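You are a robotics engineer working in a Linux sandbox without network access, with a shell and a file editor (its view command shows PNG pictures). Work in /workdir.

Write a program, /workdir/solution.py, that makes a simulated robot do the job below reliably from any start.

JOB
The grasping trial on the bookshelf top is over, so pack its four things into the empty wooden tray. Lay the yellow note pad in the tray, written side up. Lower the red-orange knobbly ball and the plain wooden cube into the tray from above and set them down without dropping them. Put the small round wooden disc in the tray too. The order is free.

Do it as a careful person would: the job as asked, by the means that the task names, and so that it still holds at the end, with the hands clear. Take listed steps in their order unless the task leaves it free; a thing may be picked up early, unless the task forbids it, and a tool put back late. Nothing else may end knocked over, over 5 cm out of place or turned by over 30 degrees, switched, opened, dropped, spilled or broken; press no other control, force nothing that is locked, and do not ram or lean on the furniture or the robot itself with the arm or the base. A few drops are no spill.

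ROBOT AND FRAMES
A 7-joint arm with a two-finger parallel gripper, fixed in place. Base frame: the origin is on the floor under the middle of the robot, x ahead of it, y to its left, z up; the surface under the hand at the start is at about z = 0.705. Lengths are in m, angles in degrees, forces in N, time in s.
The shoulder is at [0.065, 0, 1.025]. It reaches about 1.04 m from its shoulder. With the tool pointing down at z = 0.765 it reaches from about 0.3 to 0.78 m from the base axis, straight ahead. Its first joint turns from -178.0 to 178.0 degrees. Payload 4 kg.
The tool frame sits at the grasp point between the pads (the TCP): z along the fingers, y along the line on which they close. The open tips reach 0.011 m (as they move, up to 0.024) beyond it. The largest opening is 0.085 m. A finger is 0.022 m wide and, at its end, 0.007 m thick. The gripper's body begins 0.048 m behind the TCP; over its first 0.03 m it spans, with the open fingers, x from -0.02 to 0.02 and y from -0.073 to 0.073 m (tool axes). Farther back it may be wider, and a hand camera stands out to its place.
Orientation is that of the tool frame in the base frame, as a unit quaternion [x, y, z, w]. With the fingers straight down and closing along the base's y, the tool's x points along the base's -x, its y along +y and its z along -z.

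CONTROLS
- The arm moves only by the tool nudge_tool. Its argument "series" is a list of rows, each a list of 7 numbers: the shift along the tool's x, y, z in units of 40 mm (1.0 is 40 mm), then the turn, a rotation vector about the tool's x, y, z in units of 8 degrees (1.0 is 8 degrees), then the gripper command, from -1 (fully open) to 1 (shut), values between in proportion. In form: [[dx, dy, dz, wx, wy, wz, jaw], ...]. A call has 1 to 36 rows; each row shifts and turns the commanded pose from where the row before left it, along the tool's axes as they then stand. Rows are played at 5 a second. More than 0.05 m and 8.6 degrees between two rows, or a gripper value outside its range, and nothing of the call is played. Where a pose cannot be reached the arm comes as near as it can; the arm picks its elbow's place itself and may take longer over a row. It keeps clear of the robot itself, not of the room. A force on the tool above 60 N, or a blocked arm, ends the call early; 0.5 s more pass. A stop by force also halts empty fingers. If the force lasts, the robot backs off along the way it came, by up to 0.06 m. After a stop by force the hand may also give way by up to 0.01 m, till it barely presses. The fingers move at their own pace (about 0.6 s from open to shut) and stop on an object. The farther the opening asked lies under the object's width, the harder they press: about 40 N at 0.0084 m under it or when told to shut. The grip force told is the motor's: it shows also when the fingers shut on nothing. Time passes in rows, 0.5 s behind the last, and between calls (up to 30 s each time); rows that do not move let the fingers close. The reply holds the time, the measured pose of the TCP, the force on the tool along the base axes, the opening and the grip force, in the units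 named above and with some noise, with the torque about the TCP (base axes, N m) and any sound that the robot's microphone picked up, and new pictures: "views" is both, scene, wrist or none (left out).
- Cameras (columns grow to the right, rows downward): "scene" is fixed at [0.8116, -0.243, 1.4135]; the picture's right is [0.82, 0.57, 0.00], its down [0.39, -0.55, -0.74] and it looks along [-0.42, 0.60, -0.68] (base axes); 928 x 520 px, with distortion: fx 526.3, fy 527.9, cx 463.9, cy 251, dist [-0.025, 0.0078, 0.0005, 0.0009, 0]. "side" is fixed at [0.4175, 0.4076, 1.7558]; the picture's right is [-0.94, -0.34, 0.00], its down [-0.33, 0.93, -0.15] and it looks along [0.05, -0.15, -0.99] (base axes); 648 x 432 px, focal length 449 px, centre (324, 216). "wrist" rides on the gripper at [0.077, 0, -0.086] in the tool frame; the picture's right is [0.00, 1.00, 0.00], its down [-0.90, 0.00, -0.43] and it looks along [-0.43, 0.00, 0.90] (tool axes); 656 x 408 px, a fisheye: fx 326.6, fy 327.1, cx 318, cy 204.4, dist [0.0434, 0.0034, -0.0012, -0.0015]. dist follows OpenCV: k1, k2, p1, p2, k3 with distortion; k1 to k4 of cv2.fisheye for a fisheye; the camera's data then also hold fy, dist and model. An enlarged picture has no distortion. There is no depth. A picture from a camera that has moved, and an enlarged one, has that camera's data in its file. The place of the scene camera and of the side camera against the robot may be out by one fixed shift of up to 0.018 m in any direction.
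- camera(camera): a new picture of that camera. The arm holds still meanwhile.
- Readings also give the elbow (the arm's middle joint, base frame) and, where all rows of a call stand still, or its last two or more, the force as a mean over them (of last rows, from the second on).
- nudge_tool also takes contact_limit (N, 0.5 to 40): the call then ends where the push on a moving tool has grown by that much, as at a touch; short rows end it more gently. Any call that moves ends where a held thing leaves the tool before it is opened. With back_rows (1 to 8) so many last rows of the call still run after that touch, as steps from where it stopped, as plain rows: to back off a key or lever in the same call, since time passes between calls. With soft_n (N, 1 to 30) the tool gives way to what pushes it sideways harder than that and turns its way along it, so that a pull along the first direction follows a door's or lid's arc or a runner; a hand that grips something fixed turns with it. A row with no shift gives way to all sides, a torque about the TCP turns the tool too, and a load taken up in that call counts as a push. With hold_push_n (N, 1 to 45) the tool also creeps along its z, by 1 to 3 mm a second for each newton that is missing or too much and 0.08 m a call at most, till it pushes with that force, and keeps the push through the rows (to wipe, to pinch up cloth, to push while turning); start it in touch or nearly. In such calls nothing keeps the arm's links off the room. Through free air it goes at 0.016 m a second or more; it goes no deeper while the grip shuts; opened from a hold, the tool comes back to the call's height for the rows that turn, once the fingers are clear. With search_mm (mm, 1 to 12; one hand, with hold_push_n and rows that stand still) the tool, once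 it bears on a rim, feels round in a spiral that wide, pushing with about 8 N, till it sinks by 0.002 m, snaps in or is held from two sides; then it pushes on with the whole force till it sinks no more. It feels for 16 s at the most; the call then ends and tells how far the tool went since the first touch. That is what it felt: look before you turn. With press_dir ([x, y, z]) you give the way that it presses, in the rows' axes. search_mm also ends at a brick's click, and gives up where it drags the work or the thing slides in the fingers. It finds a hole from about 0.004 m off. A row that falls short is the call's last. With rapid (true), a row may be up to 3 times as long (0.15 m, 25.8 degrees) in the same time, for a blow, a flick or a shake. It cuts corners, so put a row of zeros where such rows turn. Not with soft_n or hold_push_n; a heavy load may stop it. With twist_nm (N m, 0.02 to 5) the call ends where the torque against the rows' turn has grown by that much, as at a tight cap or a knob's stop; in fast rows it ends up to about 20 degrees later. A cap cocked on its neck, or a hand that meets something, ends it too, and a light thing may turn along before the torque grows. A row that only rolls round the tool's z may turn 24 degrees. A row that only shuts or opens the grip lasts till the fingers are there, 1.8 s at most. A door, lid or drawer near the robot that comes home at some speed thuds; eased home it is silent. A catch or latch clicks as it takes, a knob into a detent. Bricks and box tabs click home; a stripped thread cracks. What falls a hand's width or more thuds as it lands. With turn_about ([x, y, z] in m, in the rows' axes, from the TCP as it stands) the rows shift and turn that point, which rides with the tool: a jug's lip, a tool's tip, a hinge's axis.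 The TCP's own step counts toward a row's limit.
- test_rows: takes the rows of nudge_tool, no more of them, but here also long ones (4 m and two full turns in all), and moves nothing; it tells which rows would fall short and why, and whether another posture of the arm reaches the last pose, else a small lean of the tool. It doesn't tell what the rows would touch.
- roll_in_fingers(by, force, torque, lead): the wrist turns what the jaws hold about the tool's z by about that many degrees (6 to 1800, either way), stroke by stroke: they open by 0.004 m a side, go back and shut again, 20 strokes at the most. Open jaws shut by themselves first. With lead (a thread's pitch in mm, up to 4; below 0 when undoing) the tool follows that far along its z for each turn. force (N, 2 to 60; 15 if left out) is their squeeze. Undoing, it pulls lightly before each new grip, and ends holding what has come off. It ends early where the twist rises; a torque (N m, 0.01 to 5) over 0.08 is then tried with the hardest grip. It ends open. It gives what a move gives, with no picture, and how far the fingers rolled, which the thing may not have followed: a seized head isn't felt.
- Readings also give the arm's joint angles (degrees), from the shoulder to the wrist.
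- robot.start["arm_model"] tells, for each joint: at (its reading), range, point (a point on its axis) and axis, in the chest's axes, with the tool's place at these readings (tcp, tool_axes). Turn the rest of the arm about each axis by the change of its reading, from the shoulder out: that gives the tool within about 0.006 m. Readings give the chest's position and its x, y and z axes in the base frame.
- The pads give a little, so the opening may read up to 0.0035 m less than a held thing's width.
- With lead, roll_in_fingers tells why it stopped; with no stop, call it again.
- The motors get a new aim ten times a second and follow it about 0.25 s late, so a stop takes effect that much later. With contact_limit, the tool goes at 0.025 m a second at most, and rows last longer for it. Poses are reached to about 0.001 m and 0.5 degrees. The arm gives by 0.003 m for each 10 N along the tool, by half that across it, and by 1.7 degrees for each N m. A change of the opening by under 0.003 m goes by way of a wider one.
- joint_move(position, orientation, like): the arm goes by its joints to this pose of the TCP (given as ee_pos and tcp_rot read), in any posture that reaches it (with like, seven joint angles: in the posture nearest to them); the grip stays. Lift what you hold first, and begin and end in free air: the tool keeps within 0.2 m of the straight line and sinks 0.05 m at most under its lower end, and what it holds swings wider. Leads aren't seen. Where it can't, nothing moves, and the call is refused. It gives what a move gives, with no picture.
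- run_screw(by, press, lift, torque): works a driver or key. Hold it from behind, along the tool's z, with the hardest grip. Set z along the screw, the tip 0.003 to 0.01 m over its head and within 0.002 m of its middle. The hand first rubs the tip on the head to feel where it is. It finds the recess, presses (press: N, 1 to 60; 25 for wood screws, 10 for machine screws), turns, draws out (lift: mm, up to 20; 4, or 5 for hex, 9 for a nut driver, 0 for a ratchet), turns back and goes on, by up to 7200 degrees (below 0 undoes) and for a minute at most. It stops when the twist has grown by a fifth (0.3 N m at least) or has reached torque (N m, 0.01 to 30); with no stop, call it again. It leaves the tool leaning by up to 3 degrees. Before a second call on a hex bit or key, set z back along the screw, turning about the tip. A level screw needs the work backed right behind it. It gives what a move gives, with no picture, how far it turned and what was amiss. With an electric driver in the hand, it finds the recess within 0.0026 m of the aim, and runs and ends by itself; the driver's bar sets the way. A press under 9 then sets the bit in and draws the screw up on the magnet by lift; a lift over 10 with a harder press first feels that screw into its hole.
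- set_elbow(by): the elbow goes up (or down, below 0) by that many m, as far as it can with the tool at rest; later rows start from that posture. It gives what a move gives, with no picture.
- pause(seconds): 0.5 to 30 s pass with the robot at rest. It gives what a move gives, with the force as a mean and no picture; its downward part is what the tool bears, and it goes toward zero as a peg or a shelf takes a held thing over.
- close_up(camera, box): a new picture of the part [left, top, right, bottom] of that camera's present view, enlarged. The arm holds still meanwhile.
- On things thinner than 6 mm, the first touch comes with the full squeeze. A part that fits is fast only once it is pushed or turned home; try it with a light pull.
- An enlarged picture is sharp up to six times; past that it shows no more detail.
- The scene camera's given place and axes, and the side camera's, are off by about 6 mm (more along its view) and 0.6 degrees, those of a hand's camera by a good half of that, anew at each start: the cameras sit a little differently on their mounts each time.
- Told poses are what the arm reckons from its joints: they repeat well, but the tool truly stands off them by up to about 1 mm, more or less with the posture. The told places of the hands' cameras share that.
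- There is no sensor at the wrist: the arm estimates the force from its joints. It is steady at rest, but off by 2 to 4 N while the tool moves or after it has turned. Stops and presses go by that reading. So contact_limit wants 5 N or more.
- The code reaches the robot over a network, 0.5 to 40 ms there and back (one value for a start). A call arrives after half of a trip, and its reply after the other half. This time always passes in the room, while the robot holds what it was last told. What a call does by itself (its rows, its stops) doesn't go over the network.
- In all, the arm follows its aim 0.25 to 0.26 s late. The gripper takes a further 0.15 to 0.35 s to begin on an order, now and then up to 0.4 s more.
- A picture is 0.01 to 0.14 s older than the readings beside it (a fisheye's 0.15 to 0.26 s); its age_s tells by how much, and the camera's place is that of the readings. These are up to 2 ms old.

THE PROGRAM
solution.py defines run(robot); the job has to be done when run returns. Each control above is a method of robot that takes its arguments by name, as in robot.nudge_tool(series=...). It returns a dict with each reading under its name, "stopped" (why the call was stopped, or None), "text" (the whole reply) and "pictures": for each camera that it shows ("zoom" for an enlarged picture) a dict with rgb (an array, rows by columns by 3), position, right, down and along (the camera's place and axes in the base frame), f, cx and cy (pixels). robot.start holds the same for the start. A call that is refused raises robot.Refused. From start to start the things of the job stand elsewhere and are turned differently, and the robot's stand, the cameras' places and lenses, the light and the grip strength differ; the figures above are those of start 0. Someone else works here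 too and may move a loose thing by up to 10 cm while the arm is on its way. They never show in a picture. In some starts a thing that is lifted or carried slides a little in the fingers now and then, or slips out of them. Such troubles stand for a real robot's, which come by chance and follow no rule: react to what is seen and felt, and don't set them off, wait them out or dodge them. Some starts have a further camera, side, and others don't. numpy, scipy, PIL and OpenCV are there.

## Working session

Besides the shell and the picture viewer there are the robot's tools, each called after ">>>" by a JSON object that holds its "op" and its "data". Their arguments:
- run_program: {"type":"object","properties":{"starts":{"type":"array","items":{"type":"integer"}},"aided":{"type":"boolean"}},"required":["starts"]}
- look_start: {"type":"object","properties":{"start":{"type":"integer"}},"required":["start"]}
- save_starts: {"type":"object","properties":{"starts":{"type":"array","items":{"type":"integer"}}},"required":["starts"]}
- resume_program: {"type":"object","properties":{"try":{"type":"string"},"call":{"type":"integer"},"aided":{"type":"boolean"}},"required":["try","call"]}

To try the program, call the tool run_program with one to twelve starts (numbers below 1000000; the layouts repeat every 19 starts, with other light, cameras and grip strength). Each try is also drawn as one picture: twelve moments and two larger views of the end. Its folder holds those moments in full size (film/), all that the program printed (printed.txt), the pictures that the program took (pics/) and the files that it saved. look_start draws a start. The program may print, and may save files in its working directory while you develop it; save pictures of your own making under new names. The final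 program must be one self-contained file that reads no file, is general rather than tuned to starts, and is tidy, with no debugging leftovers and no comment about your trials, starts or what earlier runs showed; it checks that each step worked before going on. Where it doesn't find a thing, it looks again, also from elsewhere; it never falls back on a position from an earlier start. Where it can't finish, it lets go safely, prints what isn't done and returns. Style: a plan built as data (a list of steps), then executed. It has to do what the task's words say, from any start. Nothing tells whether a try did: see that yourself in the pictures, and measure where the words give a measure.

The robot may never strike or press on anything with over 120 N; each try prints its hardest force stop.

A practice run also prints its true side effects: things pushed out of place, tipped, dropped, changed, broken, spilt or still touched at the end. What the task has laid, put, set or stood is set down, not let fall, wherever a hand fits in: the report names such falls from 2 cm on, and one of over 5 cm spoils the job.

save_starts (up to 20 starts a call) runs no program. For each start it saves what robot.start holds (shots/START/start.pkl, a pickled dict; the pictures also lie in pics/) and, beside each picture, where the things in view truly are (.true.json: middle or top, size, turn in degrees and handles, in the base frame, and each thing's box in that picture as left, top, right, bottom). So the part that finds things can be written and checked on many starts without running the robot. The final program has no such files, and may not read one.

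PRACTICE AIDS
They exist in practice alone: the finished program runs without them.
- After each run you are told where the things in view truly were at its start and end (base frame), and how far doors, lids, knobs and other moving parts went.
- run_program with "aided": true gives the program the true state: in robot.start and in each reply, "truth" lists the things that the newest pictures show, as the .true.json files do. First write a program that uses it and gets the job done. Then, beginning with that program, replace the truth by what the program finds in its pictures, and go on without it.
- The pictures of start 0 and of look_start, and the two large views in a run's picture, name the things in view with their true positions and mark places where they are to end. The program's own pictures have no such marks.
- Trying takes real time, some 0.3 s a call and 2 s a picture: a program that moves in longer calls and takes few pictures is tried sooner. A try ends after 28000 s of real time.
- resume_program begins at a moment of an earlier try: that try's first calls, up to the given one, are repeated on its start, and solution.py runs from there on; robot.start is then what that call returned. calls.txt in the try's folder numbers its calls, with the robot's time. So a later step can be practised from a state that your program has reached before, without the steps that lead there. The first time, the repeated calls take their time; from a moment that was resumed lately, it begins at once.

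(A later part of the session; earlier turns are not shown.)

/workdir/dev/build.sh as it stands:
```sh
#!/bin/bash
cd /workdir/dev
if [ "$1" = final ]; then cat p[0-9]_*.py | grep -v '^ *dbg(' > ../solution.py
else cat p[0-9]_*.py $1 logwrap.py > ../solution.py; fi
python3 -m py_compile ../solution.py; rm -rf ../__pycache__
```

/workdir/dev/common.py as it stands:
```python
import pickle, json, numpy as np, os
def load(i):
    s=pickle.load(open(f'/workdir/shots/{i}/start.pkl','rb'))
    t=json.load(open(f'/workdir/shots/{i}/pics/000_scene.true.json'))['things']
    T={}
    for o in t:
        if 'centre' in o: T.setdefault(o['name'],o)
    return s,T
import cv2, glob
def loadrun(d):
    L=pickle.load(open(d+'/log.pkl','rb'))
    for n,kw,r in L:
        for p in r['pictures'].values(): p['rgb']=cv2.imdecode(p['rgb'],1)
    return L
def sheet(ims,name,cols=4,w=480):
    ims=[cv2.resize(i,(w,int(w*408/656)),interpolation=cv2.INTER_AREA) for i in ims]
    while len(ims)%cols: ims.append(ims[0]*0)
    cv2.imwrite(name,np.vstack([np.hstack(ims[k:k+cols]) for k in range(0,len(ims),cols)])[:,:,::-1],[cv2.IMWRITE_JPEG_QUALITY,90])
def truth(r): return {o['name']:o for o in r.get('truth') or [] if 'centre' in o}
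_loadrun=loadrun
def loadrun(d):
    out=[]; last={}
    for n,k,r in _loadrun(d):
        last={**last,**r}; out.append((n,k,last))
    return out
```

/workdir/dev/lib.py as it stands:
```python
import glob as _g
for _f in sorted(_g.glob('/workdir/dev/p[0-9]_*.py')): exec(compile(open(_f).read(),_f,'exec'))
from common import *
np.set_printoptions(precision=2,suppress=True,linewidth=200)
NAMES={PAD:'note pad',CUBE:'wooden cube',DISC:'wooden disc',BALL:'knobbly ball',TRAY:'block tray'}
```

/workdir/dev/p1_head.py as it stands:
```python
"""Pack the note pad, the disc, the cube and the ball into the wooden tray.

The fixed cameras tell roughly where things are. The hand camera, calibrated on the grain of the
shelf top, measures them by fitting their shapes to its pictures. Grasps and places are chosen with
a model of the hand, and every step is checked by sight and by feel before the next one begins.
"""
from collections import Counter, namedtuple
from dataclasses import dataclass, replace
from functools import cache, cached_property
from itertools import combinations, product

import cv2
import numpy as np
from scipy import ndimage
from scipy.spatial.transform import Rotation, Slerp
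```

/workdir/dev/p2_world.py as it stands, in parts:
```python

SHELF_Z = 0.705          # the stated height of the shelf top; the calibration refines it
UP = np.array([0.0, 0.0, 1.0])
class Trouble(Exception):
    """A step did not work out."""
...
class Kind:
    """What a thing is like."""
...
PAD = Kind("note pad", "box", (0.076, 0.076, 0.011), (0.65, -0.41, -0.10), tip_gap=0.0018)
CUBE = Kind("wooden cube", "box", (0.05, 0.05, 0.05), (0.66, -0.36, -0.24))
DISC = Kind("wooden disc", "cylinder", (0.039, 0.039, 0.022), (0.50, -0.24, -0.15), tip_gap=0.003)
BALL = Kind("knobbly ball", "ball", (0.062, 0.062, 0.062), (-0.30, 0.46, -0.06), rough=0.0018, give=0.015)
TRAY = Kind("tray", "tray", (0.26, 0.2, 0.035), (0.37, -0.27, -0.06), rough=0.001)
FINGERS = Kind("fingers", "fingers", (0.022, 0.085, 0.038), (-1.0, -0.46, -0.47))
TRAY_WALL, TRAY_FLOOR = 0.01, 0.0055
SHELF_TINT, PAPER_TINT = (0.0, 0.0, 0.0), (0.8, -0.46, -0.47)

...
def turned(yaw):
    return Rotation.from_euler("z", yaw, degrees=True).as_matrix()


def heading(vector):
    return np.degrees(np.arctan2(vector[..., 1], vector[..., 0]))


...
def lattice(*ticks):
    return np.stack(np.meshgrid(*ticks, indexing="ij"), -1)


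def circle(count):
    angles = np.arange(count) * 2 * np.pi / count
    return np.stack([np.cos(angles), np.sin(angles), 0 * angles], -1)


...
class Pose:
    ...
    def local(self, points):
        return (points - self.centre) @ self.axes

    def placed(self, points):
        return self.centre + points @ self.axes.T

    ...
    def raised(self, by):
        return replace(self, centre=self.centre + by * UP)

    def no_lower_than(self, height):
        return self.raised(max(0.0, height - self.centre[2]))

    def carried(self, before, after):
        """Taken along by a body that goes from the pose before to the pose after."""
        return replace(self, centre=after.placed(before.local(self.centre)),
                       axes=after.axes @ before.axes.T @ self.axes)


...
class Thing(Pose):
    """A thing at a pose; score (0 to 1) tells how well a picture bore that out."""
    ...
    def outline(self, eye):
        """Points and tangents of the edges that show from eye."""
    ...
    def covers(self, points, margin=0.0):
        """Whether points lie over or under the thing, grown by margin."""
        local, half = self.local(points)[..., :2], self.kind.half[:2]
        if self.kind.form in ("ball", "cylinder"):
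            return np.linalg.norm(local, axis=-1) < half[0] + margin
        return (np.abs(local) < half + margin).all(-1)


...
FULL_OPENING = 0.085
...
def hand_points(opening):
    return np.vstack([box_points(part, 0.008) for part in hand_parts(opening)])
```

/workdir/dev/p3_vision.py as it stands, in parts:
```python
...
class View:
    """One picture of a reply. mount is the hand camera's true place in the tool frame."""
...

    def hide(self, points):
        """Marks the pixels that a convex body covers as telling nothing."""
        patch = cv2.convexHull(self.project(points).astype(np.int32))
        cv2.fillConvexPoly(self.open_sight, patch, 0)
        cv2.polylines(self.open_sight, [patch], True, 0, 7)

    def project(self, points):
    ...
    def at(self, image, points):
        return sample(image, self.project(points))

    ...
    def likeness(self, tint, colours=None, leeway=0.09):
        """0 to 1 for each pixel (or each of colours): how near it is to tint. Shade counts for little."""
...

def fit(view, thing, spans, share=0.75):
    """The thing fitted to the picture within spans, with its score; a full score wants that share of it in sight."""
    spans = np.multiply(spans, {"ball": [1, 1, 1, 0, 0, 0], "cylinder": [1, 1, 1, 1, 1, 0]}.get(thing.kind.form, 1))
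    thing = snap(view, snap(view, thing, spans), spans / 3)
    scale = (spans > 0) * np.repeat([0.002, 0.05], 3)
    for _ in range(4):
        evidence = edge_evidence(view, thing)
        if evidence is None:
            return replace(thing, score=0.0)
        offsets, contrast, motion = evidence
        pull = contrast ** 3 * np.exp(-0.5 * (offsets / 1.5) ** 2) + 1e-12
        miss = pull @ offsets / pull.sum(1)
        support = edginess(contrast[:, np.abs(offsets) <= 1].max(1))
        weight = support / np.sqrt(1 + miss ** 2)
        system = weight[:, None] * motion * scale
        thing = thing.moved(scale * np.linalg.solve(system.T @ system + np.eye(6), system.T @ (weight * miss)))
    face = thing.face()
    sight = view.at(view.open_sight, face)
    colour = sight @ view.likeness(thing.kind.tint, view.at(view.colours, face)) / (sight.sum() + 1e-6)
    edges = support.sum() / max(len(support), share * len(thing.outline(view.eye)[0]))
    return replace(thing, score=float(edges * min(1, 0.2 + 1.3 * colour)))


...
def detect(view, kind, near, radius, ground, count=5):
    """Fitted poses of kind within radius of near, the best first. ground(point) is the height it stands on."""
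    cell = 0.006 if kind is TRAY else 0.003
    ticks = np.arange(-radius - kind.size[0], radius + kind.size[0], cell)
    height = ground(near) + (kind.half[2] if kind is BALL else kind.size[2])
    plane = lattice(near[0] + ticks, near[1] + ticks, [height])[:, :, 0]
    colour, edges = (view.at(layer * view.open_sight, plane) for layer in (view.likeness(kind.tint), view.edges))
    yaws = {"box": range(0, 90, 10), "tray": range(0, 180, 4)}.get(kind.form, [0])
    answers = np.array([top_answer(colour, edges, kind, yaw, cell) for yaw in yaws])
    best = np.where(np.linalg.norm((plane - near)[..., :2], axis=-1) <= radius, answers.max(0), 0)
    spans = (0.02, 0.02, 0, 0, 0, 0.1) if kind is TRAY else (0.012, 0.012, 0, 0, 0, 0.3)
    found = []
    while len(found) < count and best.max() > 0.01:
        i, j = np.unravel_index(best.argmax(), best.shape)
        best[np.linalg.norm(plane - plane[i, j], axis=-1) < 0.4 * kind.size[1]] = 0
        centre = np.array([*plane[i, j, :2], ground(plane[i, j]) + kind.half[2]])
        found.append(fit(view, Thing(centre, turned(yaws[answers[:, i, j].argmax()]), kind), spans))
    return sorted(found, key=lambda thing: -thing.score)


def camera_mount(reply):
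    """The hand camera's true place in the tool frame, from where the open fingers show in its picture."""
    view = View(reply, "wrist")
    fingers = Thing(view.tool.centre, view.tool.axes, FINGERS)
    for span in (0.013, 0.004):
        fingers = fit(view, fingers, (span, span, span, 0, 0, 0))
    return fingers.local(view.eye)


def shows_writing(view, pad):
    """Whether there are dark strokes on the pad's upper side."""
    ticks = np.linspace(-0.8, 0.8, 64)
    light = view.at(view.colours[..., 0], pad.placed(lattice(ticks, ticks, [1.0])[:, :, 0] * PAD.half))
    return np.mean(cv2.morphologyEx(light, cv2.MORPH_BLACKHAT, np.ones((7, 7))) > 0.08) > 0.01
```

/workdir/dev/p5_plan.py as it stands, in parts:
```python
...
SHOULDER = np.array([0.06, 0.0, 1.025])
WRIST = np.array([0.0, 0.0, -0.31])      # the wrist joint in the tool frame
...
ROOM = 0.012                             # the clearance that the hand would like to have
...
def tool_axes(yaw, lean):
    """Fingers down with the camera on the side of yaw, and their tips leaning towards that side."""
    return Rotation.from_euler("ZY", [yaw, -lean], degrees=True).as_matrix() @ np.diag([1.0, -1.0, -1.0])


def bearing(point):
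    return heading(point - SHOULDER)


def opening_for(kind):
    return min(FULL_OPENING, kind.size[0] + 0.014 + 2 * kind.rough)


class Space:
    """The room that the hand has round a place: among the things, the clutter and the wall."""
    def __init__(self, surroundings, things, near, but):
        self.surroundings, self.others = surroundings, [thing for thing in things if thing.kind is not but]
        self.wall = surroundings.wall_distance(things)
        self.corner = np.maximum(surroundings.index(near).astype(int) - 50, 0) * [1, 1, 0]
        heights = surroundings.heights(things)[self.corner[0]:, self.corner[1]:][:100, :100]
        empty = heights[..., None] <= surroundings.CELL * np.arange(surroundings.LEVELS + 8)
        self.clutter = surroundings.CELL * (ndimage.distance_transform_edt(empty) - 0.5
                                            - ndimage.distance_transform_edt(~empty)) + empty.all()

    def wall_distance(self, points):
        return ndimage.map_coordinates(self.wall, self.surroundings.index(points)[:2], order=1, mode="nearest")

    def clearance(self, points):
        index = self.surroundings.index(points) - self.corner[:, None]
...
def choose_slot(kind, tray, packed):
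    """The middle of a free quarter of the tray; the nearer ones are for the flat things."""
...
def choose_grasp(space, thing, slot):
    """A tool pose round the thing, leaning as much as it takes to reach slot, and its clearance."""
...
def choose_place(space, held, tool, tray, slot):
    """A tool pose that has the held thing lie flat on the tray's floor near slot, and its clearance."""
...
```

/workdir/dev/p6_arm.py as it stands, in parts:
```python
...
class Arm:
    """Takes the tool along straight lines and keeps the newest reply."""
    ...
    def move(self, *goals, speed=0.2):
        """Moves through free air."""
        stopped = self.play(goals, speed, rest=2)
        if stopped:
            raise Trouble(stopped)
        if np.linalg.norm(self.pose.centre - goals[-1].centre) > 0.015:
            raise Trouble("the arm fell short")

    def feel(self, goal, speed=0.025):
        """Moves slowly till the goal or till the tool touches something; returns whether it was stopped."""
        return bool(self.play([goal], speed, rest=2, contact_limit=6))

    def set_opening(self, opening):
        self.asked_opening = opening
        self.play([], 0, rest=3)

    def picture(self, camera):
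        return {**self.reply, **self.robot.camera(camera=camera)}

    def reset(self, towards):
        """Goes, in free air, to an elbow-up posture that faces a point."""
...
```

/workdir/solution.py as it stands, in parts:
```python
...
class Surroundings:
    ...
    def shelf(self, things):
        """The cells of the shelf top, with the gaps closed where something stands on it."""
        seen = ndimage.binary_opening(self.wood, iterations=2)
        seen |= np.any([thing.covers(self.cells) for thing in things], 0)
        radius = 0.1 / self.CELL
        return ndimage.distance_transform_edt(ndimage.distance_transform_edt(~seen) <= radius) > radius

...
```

View /workdir/dev/v1.jpg

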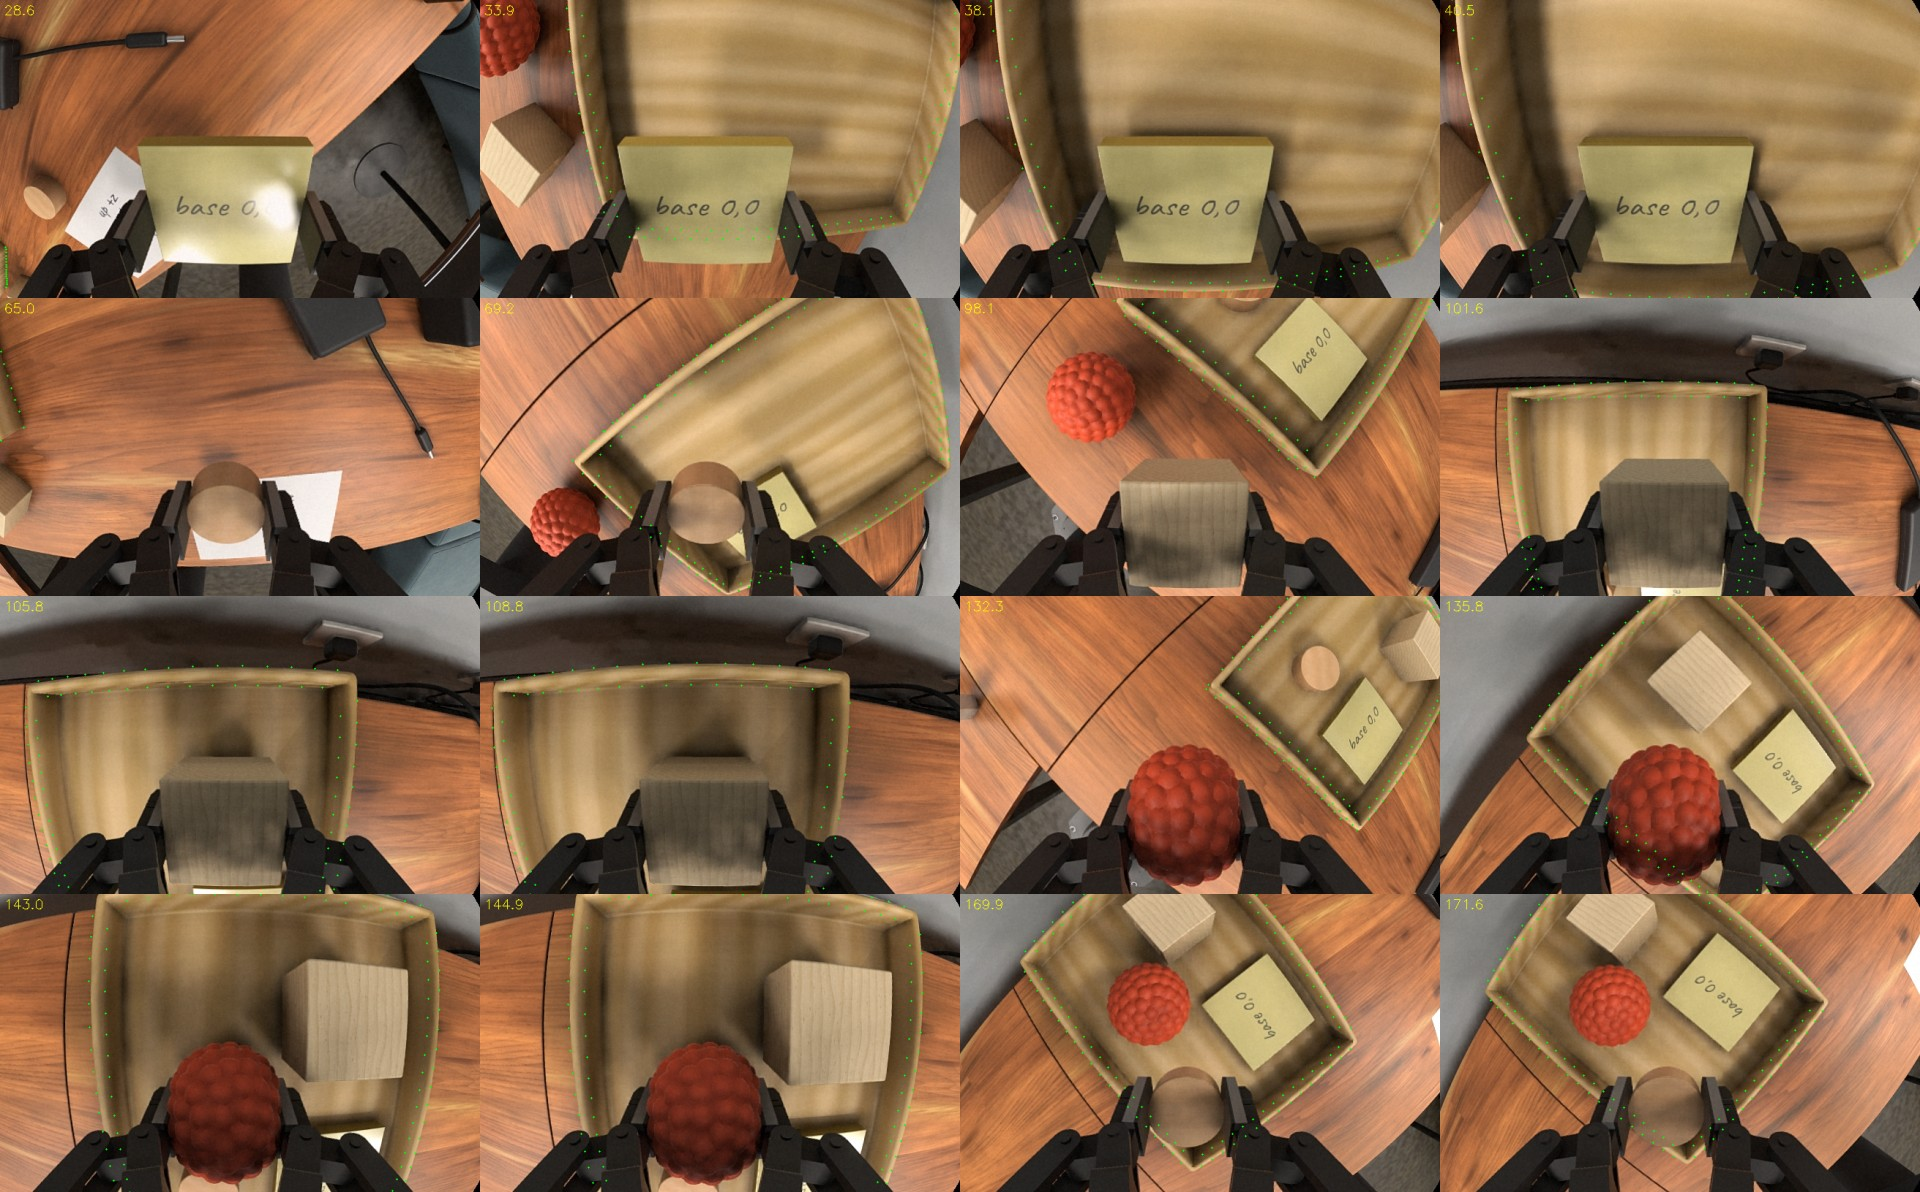

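```bash
cd /workdir/dev; grep -n "stage\|TROUBLE\|  grasp" ../runs/008_start10/dbg.txt | head -12; cat > t_cls.py <<'E'
from lib import *
import sys,glob
ims=[]
for d in sorted(glob.glob('../runs/00[67]_*')):
    L=loadrun(d)
    R=[r for n,k,r in L[1:] if 'wrist' in r['pictures'] and r['ee_pos'][2]>0.85]
    r=R[3+len(ims)//2%3]
    v=View(r,'wrist'); im=r['pictures']['wrist']['rgb'].copy()
    t=v.colours-v.shelf_colour
    warm=t[...,1]+t[...,2]
    ims.append(im); ims.append(cv2.applyColorMap(np.uint8(np.clip((warm+1.2)/1.5,0,1)*255),cv2.COLORMAP_JET)[:,:,::-1].copy())
sheet(ims,'v1.jpg',cols=6,w=330)
E
python3 t_cls.py
```

```text
8:  grasp [0.559  0.0089 0.7213] -35 0 0.0229
9:  stage 23.0 [-1.  -0.1  0. ] [-0.3  1.2 86.6] 0.97
10:  stage 26.6 [0.1 0.6 0. ] [-1.  -0.  26.3] 0.96
11:  stage 28.4 [ 0.1 -0.3  0. ] [ 0.2 -0.2 11.1] 0.96
33:  grasp [0.4004 0.2498 0.7305] -50 0 0.0121
34:  stage 66.5 [-0.9 -0.9  0. ] [ 0.7  0.4 89.2] 0.93
35:  stage 69.4 [-0.1  0.3  0. ] [-0.5  0.2 41.5] 0.87
36:  stage 71.6 [-0.1  0.5  0. ] [-1.3  0.2 14.4] 0.89
58:  grasp [0.2283 0.3514 0.7341] 54 0 0.0323
59:  stage 99.6 [-0.4 -0.2  0. ] [-1.1  0.4 78.5] 0.82
60:  stage 101.8 [-0.2 -0.3  0. ] [ 0.  -0.5 52.6] 0.82
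61:  stage 104.8 [-0.5 -0.   0. ] [ 0.5 -1.   4.1] 0.88
```

View /workdir/dev/v1.jpg

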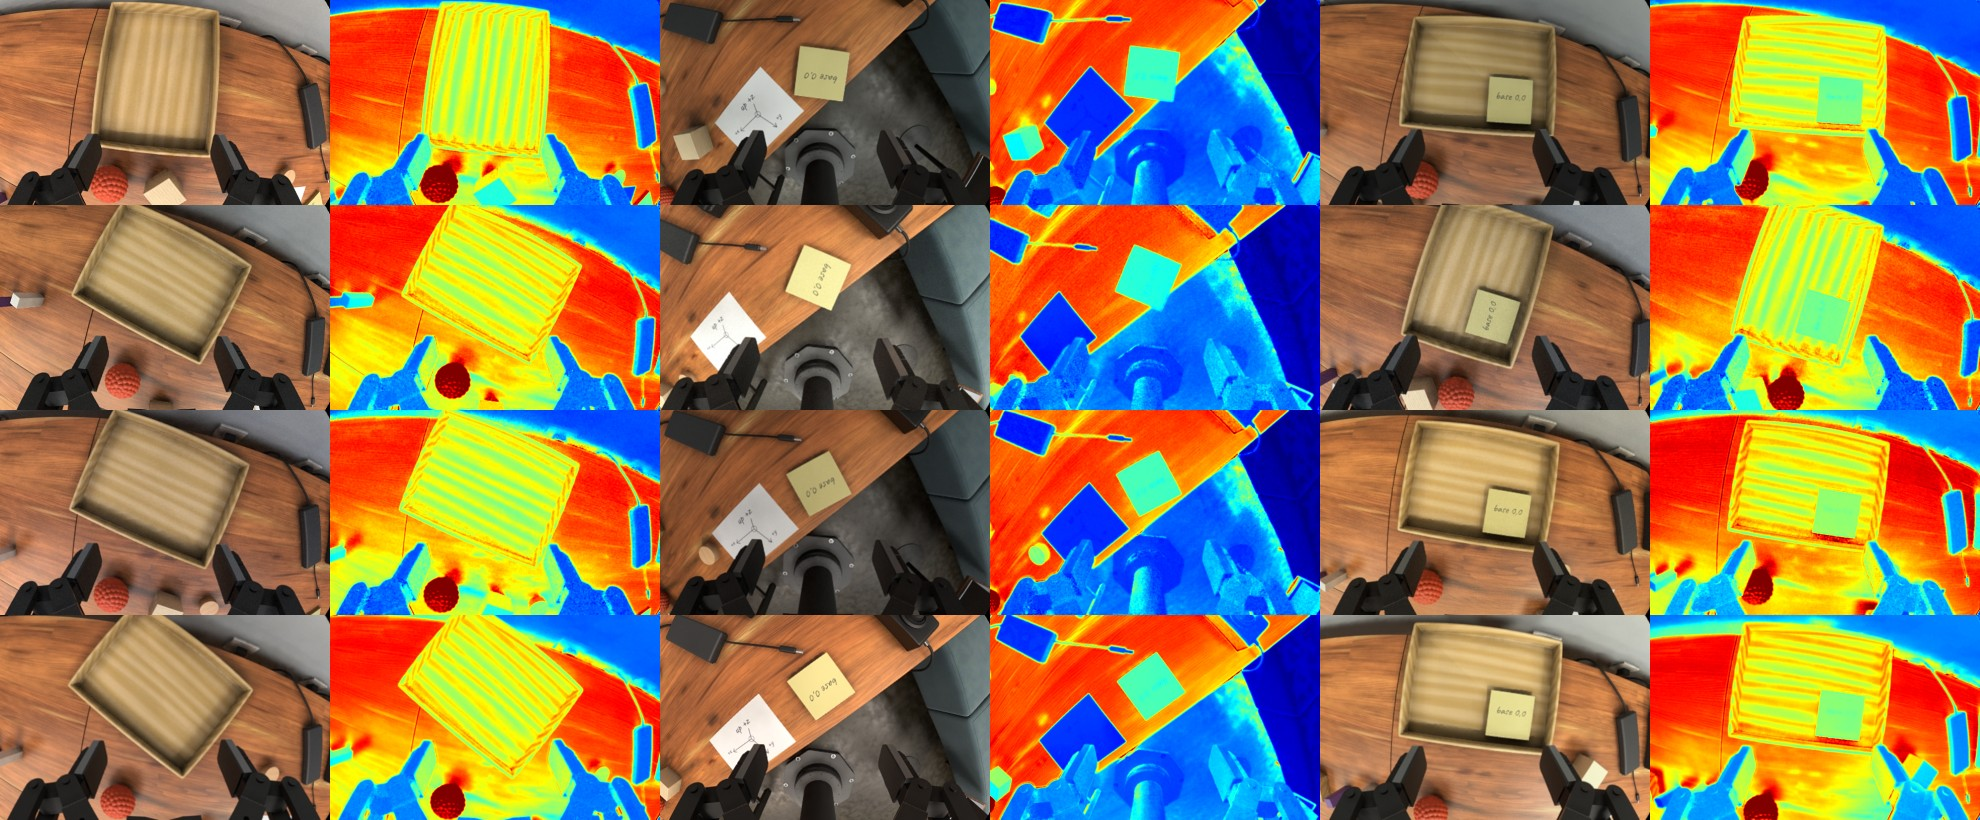

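```bash
cd /workdir/dev; mkdir -p old1; cp p*.py old1/
cat > p4_map.py <<'E'


class Surroundings:
    """Where the wall is and what else stands on the shelf, carved out of the hand camera's pictures.

    Space counts as taken until a picture shows wood, paper or a thing of the job behind it.
    """
    CELL, LEVELS, EXTENT = 0.006, 22, 1.1
    WALL_GAP = 0.02          # the room that is counted on behind the shelf's far edge

    def __init__(self):
        ticks = np.arange(-self.EXTENT, self.EXTENT, self.CELL)
        self.cells = lattice(ticks, ticks, [SHELF_Z])[:, :, 0]
        self.wood, self.covered = np.zeros((2, len(ticks), len(ticks)), bool)
        self.nearest_look = np.full(self.wood.shape, np.inf)
        self.free = np.zeros((*self.wood.shape, self.LEVELS), bool)

    def add(self, view, things):
        def without_specks(mask, size):
            return cv2.medianBlur(np.uint8(mask), size) > 0

        light, redness, yellowness = np.moveaxis(view.colours - view.shelf_colour, -1, 0)
        paper = without_specks((light > 0.25) & (redness + yellowness < -0.55), 25)
        harmless = without_specks(redness + yellowness + 0.3 * np.clip(light, -1, 0.5) > -0.62, 5)
        harmless |= ndimage.maximum_filter(paper, 25) & (light > -0.2) | paper
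        for thing in things:
            harmless |= view.silhouette(thing.hull)
        distance = np.linalg.norm(self.cells - view.eye, axis=-1)
        near = distance < 1.9 * (view.eye[2] - SHELF_Z)
        columns = self.cells[near][:, None] + np.outer(np.arange(self.LEVELS) * self.CELL, UP)
        self.free[near] |= view.at(harmless * view.open_sight, columns) > 0.5
        self.wood[near] |= view.at(without_specks(view.likeness(SHELF_TINT) > 0.15, 9), self.cells[near]) > 0.5
        nearer = near & (distance < self.nearest_look) & (view.at(view.open_sight, self.cells) > 0.5)
        self.covered[nearer] = view.at(harmless, self.cells[nearer]) < 0.5
        self.nearest_look[nearer] = distance[nearer]

    def heights(self, things):
        """For each cell, how high something other than the things may stand on it."""
        sector = np.rint(bearing(self.cells)).astype(int) % 360
        radius = np.linalg.norm((self.cells - SHOULDER)[..., :2], axis=-1)
        front = np.full(360, np.inf)
        wood = ndimage.binary_opening(self.wood)
        np.minimum.at(front, sector[wood], radius[wood])
        on_shelf = (radius > front[sector] + 0.015) & (self.wall_distance()(self.cells) > self.WALL_GAP + 0.015)
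        on_shelf &= ~np.any([thing.covers(self.cells, 0.004) for thing in things], 0)
        return on_shelf * self.CELL * np.maximum(np.cumprod(~self.free, -1).sum(-1), 2 * self.covered)

    def wall_distance(self):
        """As a function of the place. The wall rises behind the longest straight edge at which the wood ends."""
        wood, normals, bins = (self.cells - SHOULDER)[self.wood], circle(360), np.arange(0.2, 1.4, 0.002)
        counts = np.array([np.histogram(wood @ normal, bins)[0] for normal in normals], float)
        counts = ndimage.gaussian_filter1d(counts, 2)
        drop = counts[:, :-10] - 2 * np.maximum.accumulate(counts[:, ::-1], 1)[:, ::-1][:, 10:]
        way, edge = np.unravel_index(drop.argmax(), drop.shape)
        return lambda points: bins[edge + 4] + self.WALL_GAP - (points - SHOULDER) @ normals[way]

    def index(self, points):
        """Points as fractional indices of cell and level."""
        return np.moveaxis((points - self.cells[0, 0]) / self.CELL, -1, 0)
E
python3 - <<'E'
import re
s=open('p3_vision.py').read()
s=s.replace('''    def hide(self, points):
        """Marks the pixels that a convex body covers as telling nothing."""
        patch = cv2.convexHull(self.project(points).astype(np.int32))
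        cv2.fillConvexPoly(self.open_sight, patch, 0)
        cv2.polylines(self.open_sight, [patch], True, 0, 7)
''','''    def silhouette(self, points):
        """The pixels that a convex body covers, and a few more."""
        mask = np.zeros(self.open_sight.shape, np.uint8)
        patch = cv2.convexHull(self.project(points).astype(np.int32))
        return cv2.polylines(cv2.fillConvexPoly(mask, patch, 1), [patch], True, 1, 7) > 0

    def hide(self, points):
        self.open_sight = self.open_sight * ~self.silhouette(points)

    def from_tool(self):
        """The same view in the tool's frame."""
        view = copy(self)
        view.eye, view.axes = self.tool.local(self.eye), self.tool.axes.T @ self.axes
        return view
''')
s=s.replace('''def fit(view, thing, spans, share=0.75):
    """The thing fitted to the picture within spans, with its score; a full score wants that share of it in sight."""''','''def fit(view, thing, spans, share=0.75):
    """The thing fitted to the picture's edges within spans. A full score wants that share of it in sight."""''')
s=s.replace('''    face = thing.face()
    sight = view.at(view.open_sight, face)
    colour = sight @ view.likeness(thing.kind.tint, view.at(view.colours, face)) / (sight.sum() + 1e-6)
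    edges = support.sum() / max(len(support), share * len(thing.outline(view.eye)[0]))
    return replace(thing, score=float(edges * min(1, 0.2 + 1.3 * colour)))
''','''    return replace(thing, score=support.sum() / max(len(support), share * len(thing.outline(view.eye)[0])))


def track(view, thing, spans, share=0.5):
    """The thing fitted where it is expected, unless it fits clearly better elsewhere within spans."""
    here, *elsewhere = (fit(view, thing, np.multiply(spans, part), share) for part in (0.2, 0.5, 1))
    return max([here, *elsewhere], key=lambda found: found.score + 0.06 * (found is here))


def judged_by_colour(view, thing):
    face = thing.face()
    sight = view.at(view.open_sight, face)
    colour = sight @ view.likeness(thing.kind.tint, view.at(view.colours, face)) / (sight.sum() + 1e-6)
    return replace(thing, score=thing.score * min(1, 0.2 + 1.3 * colour))
''')
s=s.replace('''        found.append(fit(view, Thing(centre, turned(yaws[answers[:, i, j].argmax()]), kind), spans))
''','''        guess = Thing(centre, turned(yaws[answers[:, i, j].argmax()]), kind)
        found.append(judged_by_colour(view, fit(view, guess, spans)))
''')
s=s.replace('''    view = View(reply, "wrist")
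    fingers = Thing(view.tool.centre, view.tool.axes, FINGERS)
''','''    view = View(reply, "wrist").from_tool()
    fingers = Thing(np.zeros(3), np.eye(3), FINGERS)
''')
open('p3_vision.py','w').write(s)
s=open('p1_head.py').read()
s=s.replace("from dataclasses","from copy import copy\nfrom dataclasses")
s=s.replace('''calibrated on the grain of the
shelf top, measures them''','''calibrated on the open
fingers, measures them''').replace("          # the stated height of the shelf top; the calibration refines it","          # the height of the shelf top")
open('p1_head.py','w').write(s)
s=open('p2_world.py').read()
s=s.replace('''FINGERS = Kind("fingers", "fingers", (0.022, 0.085, 0.038), (-1.0, -0.46, -0.47))''','''FINGERS = Kind("fingers", "fingers", (0.022, 0.085, 0.038), ())''')
s=s.replace("SHELF_TINT, PAPER_TINT = (0.0, 0.0, 0.0), (0.8, -0.46, -0.47)","SHELF_TINT = (0.0, 0.0, 0.0)")
open('p2_world.py','w').write(s)
s=open('p5_plan.py').read()
s=s.replace("self.wall = surroundings.wall_distance(things)","self.wall_distance = surroundings.wall_distance()")
s=s.replace('''    def wall_distance(self, points):
        return ndimage.map_coordinates(self.wall, self.surroundings.index(points)[:2], order=1, mode="nearest")

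''','')
open('p5_plan.py','w').write(s)
E
cat > p7_job.py <<'E'


# ---------------------------------------------------------------------------------------------
# The steps of the job
# ---------------------------------------------------------------------------------------------

ORDER = (PAD, DISC, CUBE, BALL)              # the flat things first, so that the hand has room; what rolls last
ORIGIN = Pose(np.zeros(3), np.eye(3))
TRAVEL_Z = SHELF_Z + 0.15                    # the empty hand clears everything on the shelf from here up
GAZE = np.array([-0.26, 0.0, 0.966])         # the hand camera's line of sight past the fingers (tool frame)
SURE, LIKELY = 0.58, 0.4                     # scores: for a new find, and for a thing seen where it was expected
SHIFTING = (0.025, 0.025, 0, 0, 0, 0.3)      # spans within which a thing on the shelf is tracked
SLIDING = (0.015, 0.004, 0.02, 0, 0.5, 0)    # and one in the fingers (tool frame)


class Packer:
    """Knows where the things were last seen and does the steps of the plan."""

    def __init__(self, robot):
        self.robot, self.arm, self.surroundings = robot, Arm(robot), Surroundings()
        self.fixed_cameras = [camera for camera in robot.start["pictures"] if camera != "wrist"]
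        self.things = {}
        self.mount = None
        self.in_hand = None      # the held thing, in the tool frame
        self.in_sight = None     # the same as it appears to the hand camera; a squeezed thing looks nearer

    # Looking

    def ground(self, kind):
        """The height that kind stands on, as a function of the place."""
        tray = None if kind is TRAY else self.things.get(TRAY)
        return lambda point: SHELF_Z + (TRAY_FLOOR if tray and tray.covers(point) else 0.0)

    def in_tray(self, thing):
        tray = self.things[TRAY]
        return tray.covers(thing.hull, -TRAY_WALL / 2).all() and thing.foot < tray.top - 0.01

    def packed(self, but=None):
        return [thing for kind, thing in self.things.items() if kind not in (TRAY, but) and self.in_tray(thing)]

    def space(self, near, but):
        return Space(self.surroundings, list(self.things.values()), near, but)

    def look(self):
        return View(self.arm.picture("wrist"), "wrist", self.mount)

    def look_down_at(self, point):
        """Takes the hand above a place and measures all that shows there. Returns the view and the finds."""
        point = np.array([*point[:2], SHELF_Z + 0.02])
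        for lean in range(10, 50, 5):
            axes = tool_axes(bearing(point), lean)
            pose = Pose(point - axes @ (0.27 * GAZE + self.mount), axes).no_lower_than(TRAVEL_Z)
            if np.linalg.norm((pose.placed(WRIST) - SHOULDER)[:2]) < 0.55:
                break
        self.arm.move(self.arm.pose.no_lower_than(TRAVEL_Z), pose)
        view, finds = self.check_hold() if self.in_hand else self.look(), {}
        for kind in (TRAY, *ORDER):
            radius = 0.15 if kind is TRAY else 0.25
            finds.update({kind: thing for thing in detect(view, kind, point, radius, self.ground(kind))[:1]})
            if kind in finds and finds[kind].score > SURE:
                self.things[kind] = finds[kind]
        self.surroundings.add(view, [thing for thing in finds.values() if thing.score > SURE])
        dbg("  look", self.arm.reply["t"], point[:2].round(3), [(k.name, f.centre[:2].round(4).tolist(), round(float(f.score), 2)) for k, f in finds.items() if f.score > 0.3])
        return view, finds

    def sightings(self, views, kind):
        """Where the fixed cameras' views suggest that kind is, the likeliest first."""
        found = [thing for view in views for thing in detect(view, kind, SHOULDER, 0.95, self.ground(kind))]
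        return sorted((thing for thing in found if thing.score > LIKELY), key=lambda thing: -thing.score)

    def places_to_look(self, kind):
        """Where it was last seen, where the fixed cameras now see something like it, then all over the shelf."""
        if kind in self.things:
            yield self.things[kind].centre
        views = [View(self.arm.picture(camera), camera) for camera in self.fixed_cameras]
        yield from [thing.centre for thing in self.sightings(views, kind)[:4]]
        spots = SHOULDER * [1, 1, 0] + SHELF_Z * UP + np.concatenate([0.45 * circle(16), 0.67 * circle(24)])
        wood = np.max([view.at(cv2.blur(view.likeness(SHELF_TINT), (61, 61)), spots) for view in views], 0)
        yield from sorted(spots[wood > 0.2], key=lambda spot: np.linalg.norm(spot - self.arm.pose.centre))[:8]

    def search(self, kind):
        """Finds kind with the hand camera from straight above. Returns that view and its finds."""
        for place in self.places_to_look(kind):
            for _ in range(3):
                view, finds = self.look_down_at(place)
                if kind not in finds or finds[kind].score < LIKELY:
                    break
                if np.linalg.norm((finds[kind].centre - place)[:2]) > 0.05:
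                    place = finds[kind].centre
                elif finds[kind].score > SURE:
                    return view, finds
                else:
                    break
        raise Trouble(f"the {kind.name} is nowhere to be seen")

    # Holding

    @property
    def held(self):
        return self.in_hand.carried(ORIGIN, self.arm.pose)

    def holds(self):
        """Whether the fingers stand as far apart as the thing that they should hold is wide."""
        kind = self.in_hand and self.in_hand.kind
        return bool(kind) and self.arm.asked_opening + 0.004 < self.arm.opening < kind.size[0] + 0.004

    def check_hold(self):
        """Measures whether the held thing has slid in the fingers, and returns the view past it."""
        if not self.holds():
            raise Trouble("it slipped out of the fingers")
        view = self.look()
        seen = track(view.from_tool(), self.in_sight, SLIDING)
        dbg("  hold", self.arm.reply["t"], (seen.centre * 1000).round(1), round(seen.tilt, 1), round(seen.score, 2), self.arm.opening, round(np.abs(seen.hull - self.in_sight.hull).max(), 4))
        if seen.score > LIKELY and np.abs(seen.hull - self.in_sight.hull).max() > 0.002:
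            self.in_hand, self.in_sight = self.in_hand.carried(self.in_sight, seen), seen
        view.hide(self.in_sight.carried(ORIGIN, view.tool).hull)
        return view

    def check_tray(self, view):
        tray = self.things[TRAY]
        seen = track(view, tray, SHIFTING, share=0.15)
        dbg("  tray", ((seen.centre - tray.centre) * 1000).round(1), round(seen.score, 2))
        if seen.score < LIKELY:
            raise Trouble("the tray has moved")

    def carrying_height(self, goal):
        """How high the foot of the held thing has to be for it and the hand to pass over all on the way to goal."""
        cells, start = self.surroundings.cells, self.arm.pose.centre
        tops = SHELF_Z + self.surroundings.heights(list(self.things.values()))
        for thing in self.things.values():
            tops = np.maximum(tops, thing.top * thing.covers(cells) * (thing.kind is not self.in_hand.kind))
        offsets, way = (cells - start)[..., :2], (goal - start)[:2]
        aside = np.linalg.norm(offsets - np.clip(offsets @ way / (way @ way + 1e-9), 0, 1)[..., None] * way, axis=-1)
        points = np.vstack([self.arm.pose.placed(hand_points(opening_for(self.in_hand.kind))), self.held.hull])
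        radii, heights = np.linalg.norm((points - start)[:, :2], axis=1), points[:, 2] - self.held.foot
        needs = [tops[aside < radius + 0.02].max() - heights[radii >= radius].min()
                 for radius in np.arange(0, radii.max(), 0.01)]
        return max(*needs, self.things[TRAY].top) + 0.02

    def place_for_held(self):
        kind, tray = self.in_hand.kind, self.things[TRAY]
        slot = choose_slot(kind, tray, self.packed(but=kind))
        place, clearance = choose_place(self.space(tray.centre, kind), self.held, self.arm.pose, tray, slot)
        dbg("  place", place.centre.round(4), slot.round(4), round(heading(place.axes[:, 0])), round(clearance, 4))
        if clearance < 0:
            raise Trouble("the tray has no room for it within reach")
        return place

    def let_go(self):
        """Opens the fingers just enough, draws the hand straight up and opens it fully."""
        if self.in_hand:
            self.things[self.in_hand.kind] = self.held
            if self.arm.opening > self.arm.asked_opening + 0.002:
                self.arm.set_opening(min(FULL_OPENING, max(opening_for(self.in_hand.kind), self.arm.opening + 0.006)))
        self.in_hand = None
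        self.arm.move(self.arm.pose.no_lower_than(TRAVEL_Z - 0.04), speed=0.08)
        self.arm.asked_opening = FULL_OPENING

    # The steps

    def survey(self, _):
        """Finds the things roughly in the fixed cameras, takes up a good posture and calibrates the hand camera."""
        views = [View(self.robot.start, camera) for camera in self.fixed_cameras]
        for kind in (TRAY, *ORDER):
            self.things.update({kind: thing for thing in self.sightings(views, kind)[:1]})
        self.arm.reset(towards=self.things.get(TRAY, self.arm.pose).centre)
        replies = (self.robot.start, self.arm.picture("wrist"), self.arm.picture("wrist"))
        self.mount = np.median([camera_mount(reply) for reply in replies], 0)
        dbg("  mount", self.mount * 1000, self.arm.reply["joint angles"])

    def locate(self, kind):
        """Measures the tray, the thing and what stands between them, all anew."""
        self.surroundings = Surroundings()
        self.search(TRAY)
        self.search(kind)
        ends = np.array([self.things[TRAY].centre, self.things[kind].centre])
        if np.linalg.norm(ends[0] - ends[1]) > 0.3:
            self.look_down_at(ends.mean(0))

    def grasp(self, kind):
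        """Comes down on the thing in stages, measuring it again at each, and closes the fingers on it."""
        slot = choose_slot(kind, self.things[TRAY], self.packed(but=kind))
        for side in [*circle(4) @ turned(bearing(self.things[kind].centre) - 45).T, None]:
            thing = self.things[kind]
            pose, clearance = choose_grasp(self.space(thing.centre, kind), thing, slot)
            dbg("  grasp", pose.centre.round(4), round(heading(pose.axes[:, 0])), round(np.degrees(np.arcsin(pose.axes[2, 0]))), round(clearance, 4))
            if clearance > ROOM / 2 or side is None:
                break
            self.look_down_at(thing.centre + 0.1 * side)
        if clearance < -0.002:
            raise Trouble("the fingers have no room round it")
        self.arm.asked_opening = opening_for(kind)
        tips = pose.placed(hand_points(opening_for(kind)))[:, 2].min()
        self.arm.move(pose.no_lower_than(TRAVEL_Z), pose.raised(0.075))
        for lift in (thing.top + 0.01 - tips, 0.0, None):
            seen = track(self.look(), thing, SHIFTING)
            dbg("  stage", self.arm.reply["t"], ((seen.centre - thing.centre) * 1000).round(1), (self.arm.pose.local(seen.centre) * 1000).round(1), round(seen.score, 2))
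            if seen.score < SURE or np.linalg.norm(seen.centre - thing.centre) > 0.006:
                raise Trouble("it has moved")
            pose, thing = pose.carried(thing, seen), seen
            if lift is not None and self.arm.feel(pose.raised(lift)):
                raise Trouble("the hand met something on its way down")
        self.in_hand = thing.carried(self.arm.pose, ORIGIN)
        self.arm.set_opening(kind.size[0] - kind.give - 0.012)
        dbg("  grip", self.arm.opening, self.arm.reply["gripper_force"], self.arm.reply["joint angles"])
        if not self.holds():
            raise Trouble("the fingers did not close on it")
        self.in_sight = track(self.look().from_tool(), self.in_hand, SLIDING)
        dbg("  sight", (self.in_sight.centre * 1000).round(1), round(self.in_sight.tilt, 1), round(self.in_sight.score, 2))

    def carry(self, _):
        """Lifts the thing just clear of all on its way and takes it over its place in the tray."""
        height = self.carrying_height(self.place_for_held().centre)
        dbg("  height", round(height - SHELF_Z, 3))
        self.arm.move(self.arm.pose.raised(height - self.held.foot), speed=0.08)
        self.check_hold()
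        lifted, place = self.arm.pose.raised(height - self.held.foot), self.place_for_held()
        self.arm.move(lifted, place.raised(height - SHELF_Z - TRAY_FLOOR), speed=0.12)

    def set_down(self, _):
        """Lowers the thing till it touches the tray's floor, and only then lets go."""
        floor = SHELF_Z + TRAY_FLOOR
        self.check_tray(self.check_hold())
        place = self.place_for_held()
        self.arm.move(place.no_lower_than(self.arm.pose.centre[2]), speed=0.08)
        touched = self.arm.feel(place.raised(0.012))
        self.check_tray(self.check_hold())
        touched = touched or self.arm.feel(place.raised(-0.008), speed=0.01)
        self.check_hold()
        dbg("  down", touched, round(self.held.foot - floor, 4), (self.arm.pose.centre - place.centre).round(4))
        if not touched or self.held.foot > floor + 0.007:
            raise Trouble("it did not come down on the tray's floor")
        self.let_go()

    def confirm(self, kind):
        """Sees that the thing lies in the tray as it should."""
        view, finds = self.search(TRAY)
        if kind not in finds or finds[kind].score < LIKELY or not self.in_tray(finds[kind]):
            raise Trouble("it is not in the tray")
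        if kind is PAD and not shows_writing(view, finds[kind]):
            raise Trouble("its written side is not up")

    def find_tray(self, _):
        self.search(TRAY)

    def back_off(self, _):
        """Sets down what is still held right where it is, and takes the open hand up."""
        if self.holds():
            self.arm.feel(self.arm.pose.raised(SHELF_Z - 0.005 - self.held.foot), speed=0.015)
        self.let_go()


# ---------------------------------------------------------------------------------------------
# The plan
# ---------------------------------------------------------------------------------------------

Step = namedtuple("Step", "action kind")
PLACING = (Packer.carry, Packer.set_down, Packer.confirm)
PACKING = (Packer.locate, Packer.grasp, *PLACING)
MOST_TRIES = 6


def steps(actions, kind):
    return [Step(action, kind) for action in actions]


def run(robot):
    packer, failures = Packer(robot), Counter()
    plan = [Step(Packer.survey, TRAY)] + [step for kind in ORDER for step in steps(PACKING, kind)]
    while plan:
        action, kind = plan.pop(0)
        dbg(action.__name__, kind.name, packer.arm.reply["t"])
        try:
            action(packer, kind)
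        except (Trouble, robot.Refused) as trouble:
            print("TROUBLE", action.__name__, kind.name, packer.arm.reply["t"], str(trouble)[:100])
            dbg("TROUBLE", trouble)
            failures[kind] += 1
            plan = [step for step in plan if step.kind is not kind]
            if failures[kind] == MOST_TRIES:
                plan = steps([Packer.back_off], kind) + plan
            elif failures[kind] < MOST_TRIES:
                plan = steps((Packer.find_tray, *PLACING) if packer.holds() else (Packer.back_off, *PACKING), kind) + plan
E
./build.sh
cat > t_map.py <<'E'
from lib import *
import time,sys
cal=pickle.load(open('cal.pkl','rb')); ims=[]
for d in ['../runs/007_start10','../runs/007_start9','../runs/006_start5']:
    L=loadrun(d); S=Surroundings(); T=truth(L[0][2])
    things=[Thing(np.array(T[n]['centre']),turned(T[n].get('yaw',0)),k) for k,n in NAMES.items()]
    R=[r for n,k,r in L[1:] if 'wrist' in r['pictures'] and r['ee_pos'][2]>0.85]
    for sel in (R[3:5],R[5:7]):
        t=time.time()
        for r in sel: S.add(View(r,'wrist',cal[d]),things)
        t1=time.time(); sp=Space(S,things,things[0].centre,PAD); print((t1-t)/len(sel),time.time()-t1)
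        h=S.heights(things); im=np.zeros(h.shape+(3,),np.uint8); im[S.free[...,0]]=(120,80,40); im[S.wood]=(160,110,60); im[sp.wall_distance(S.cells)<0]=(60,60,60)
        im[h>0]=cv2.applyColorMap(np.uint8(h/0.15*255),cv2.COLORMAP_JET)[h>0][:,::-1]
        ims.append(cv2.resize(im[180:350,150:330],None,fx=3,fy=3,interpolation=0))
cv2.imwrite('v1.jpg',np.vstack([np.hstack(ims[0::2]),np.hstack(ims[1::2])])[:,:,::-1])
E
python3 t_map.py
```

```text
0.1124420166015625 0.17421793937683105
0.08729350566864014 0.17763376235961914
0.07945084571838379 0.15046429634094238
0.07803142070770264 0.16128849983215332
0.07676041126251221 0.13329529762268066
0.07539761066436768 0.14187955856323242
```

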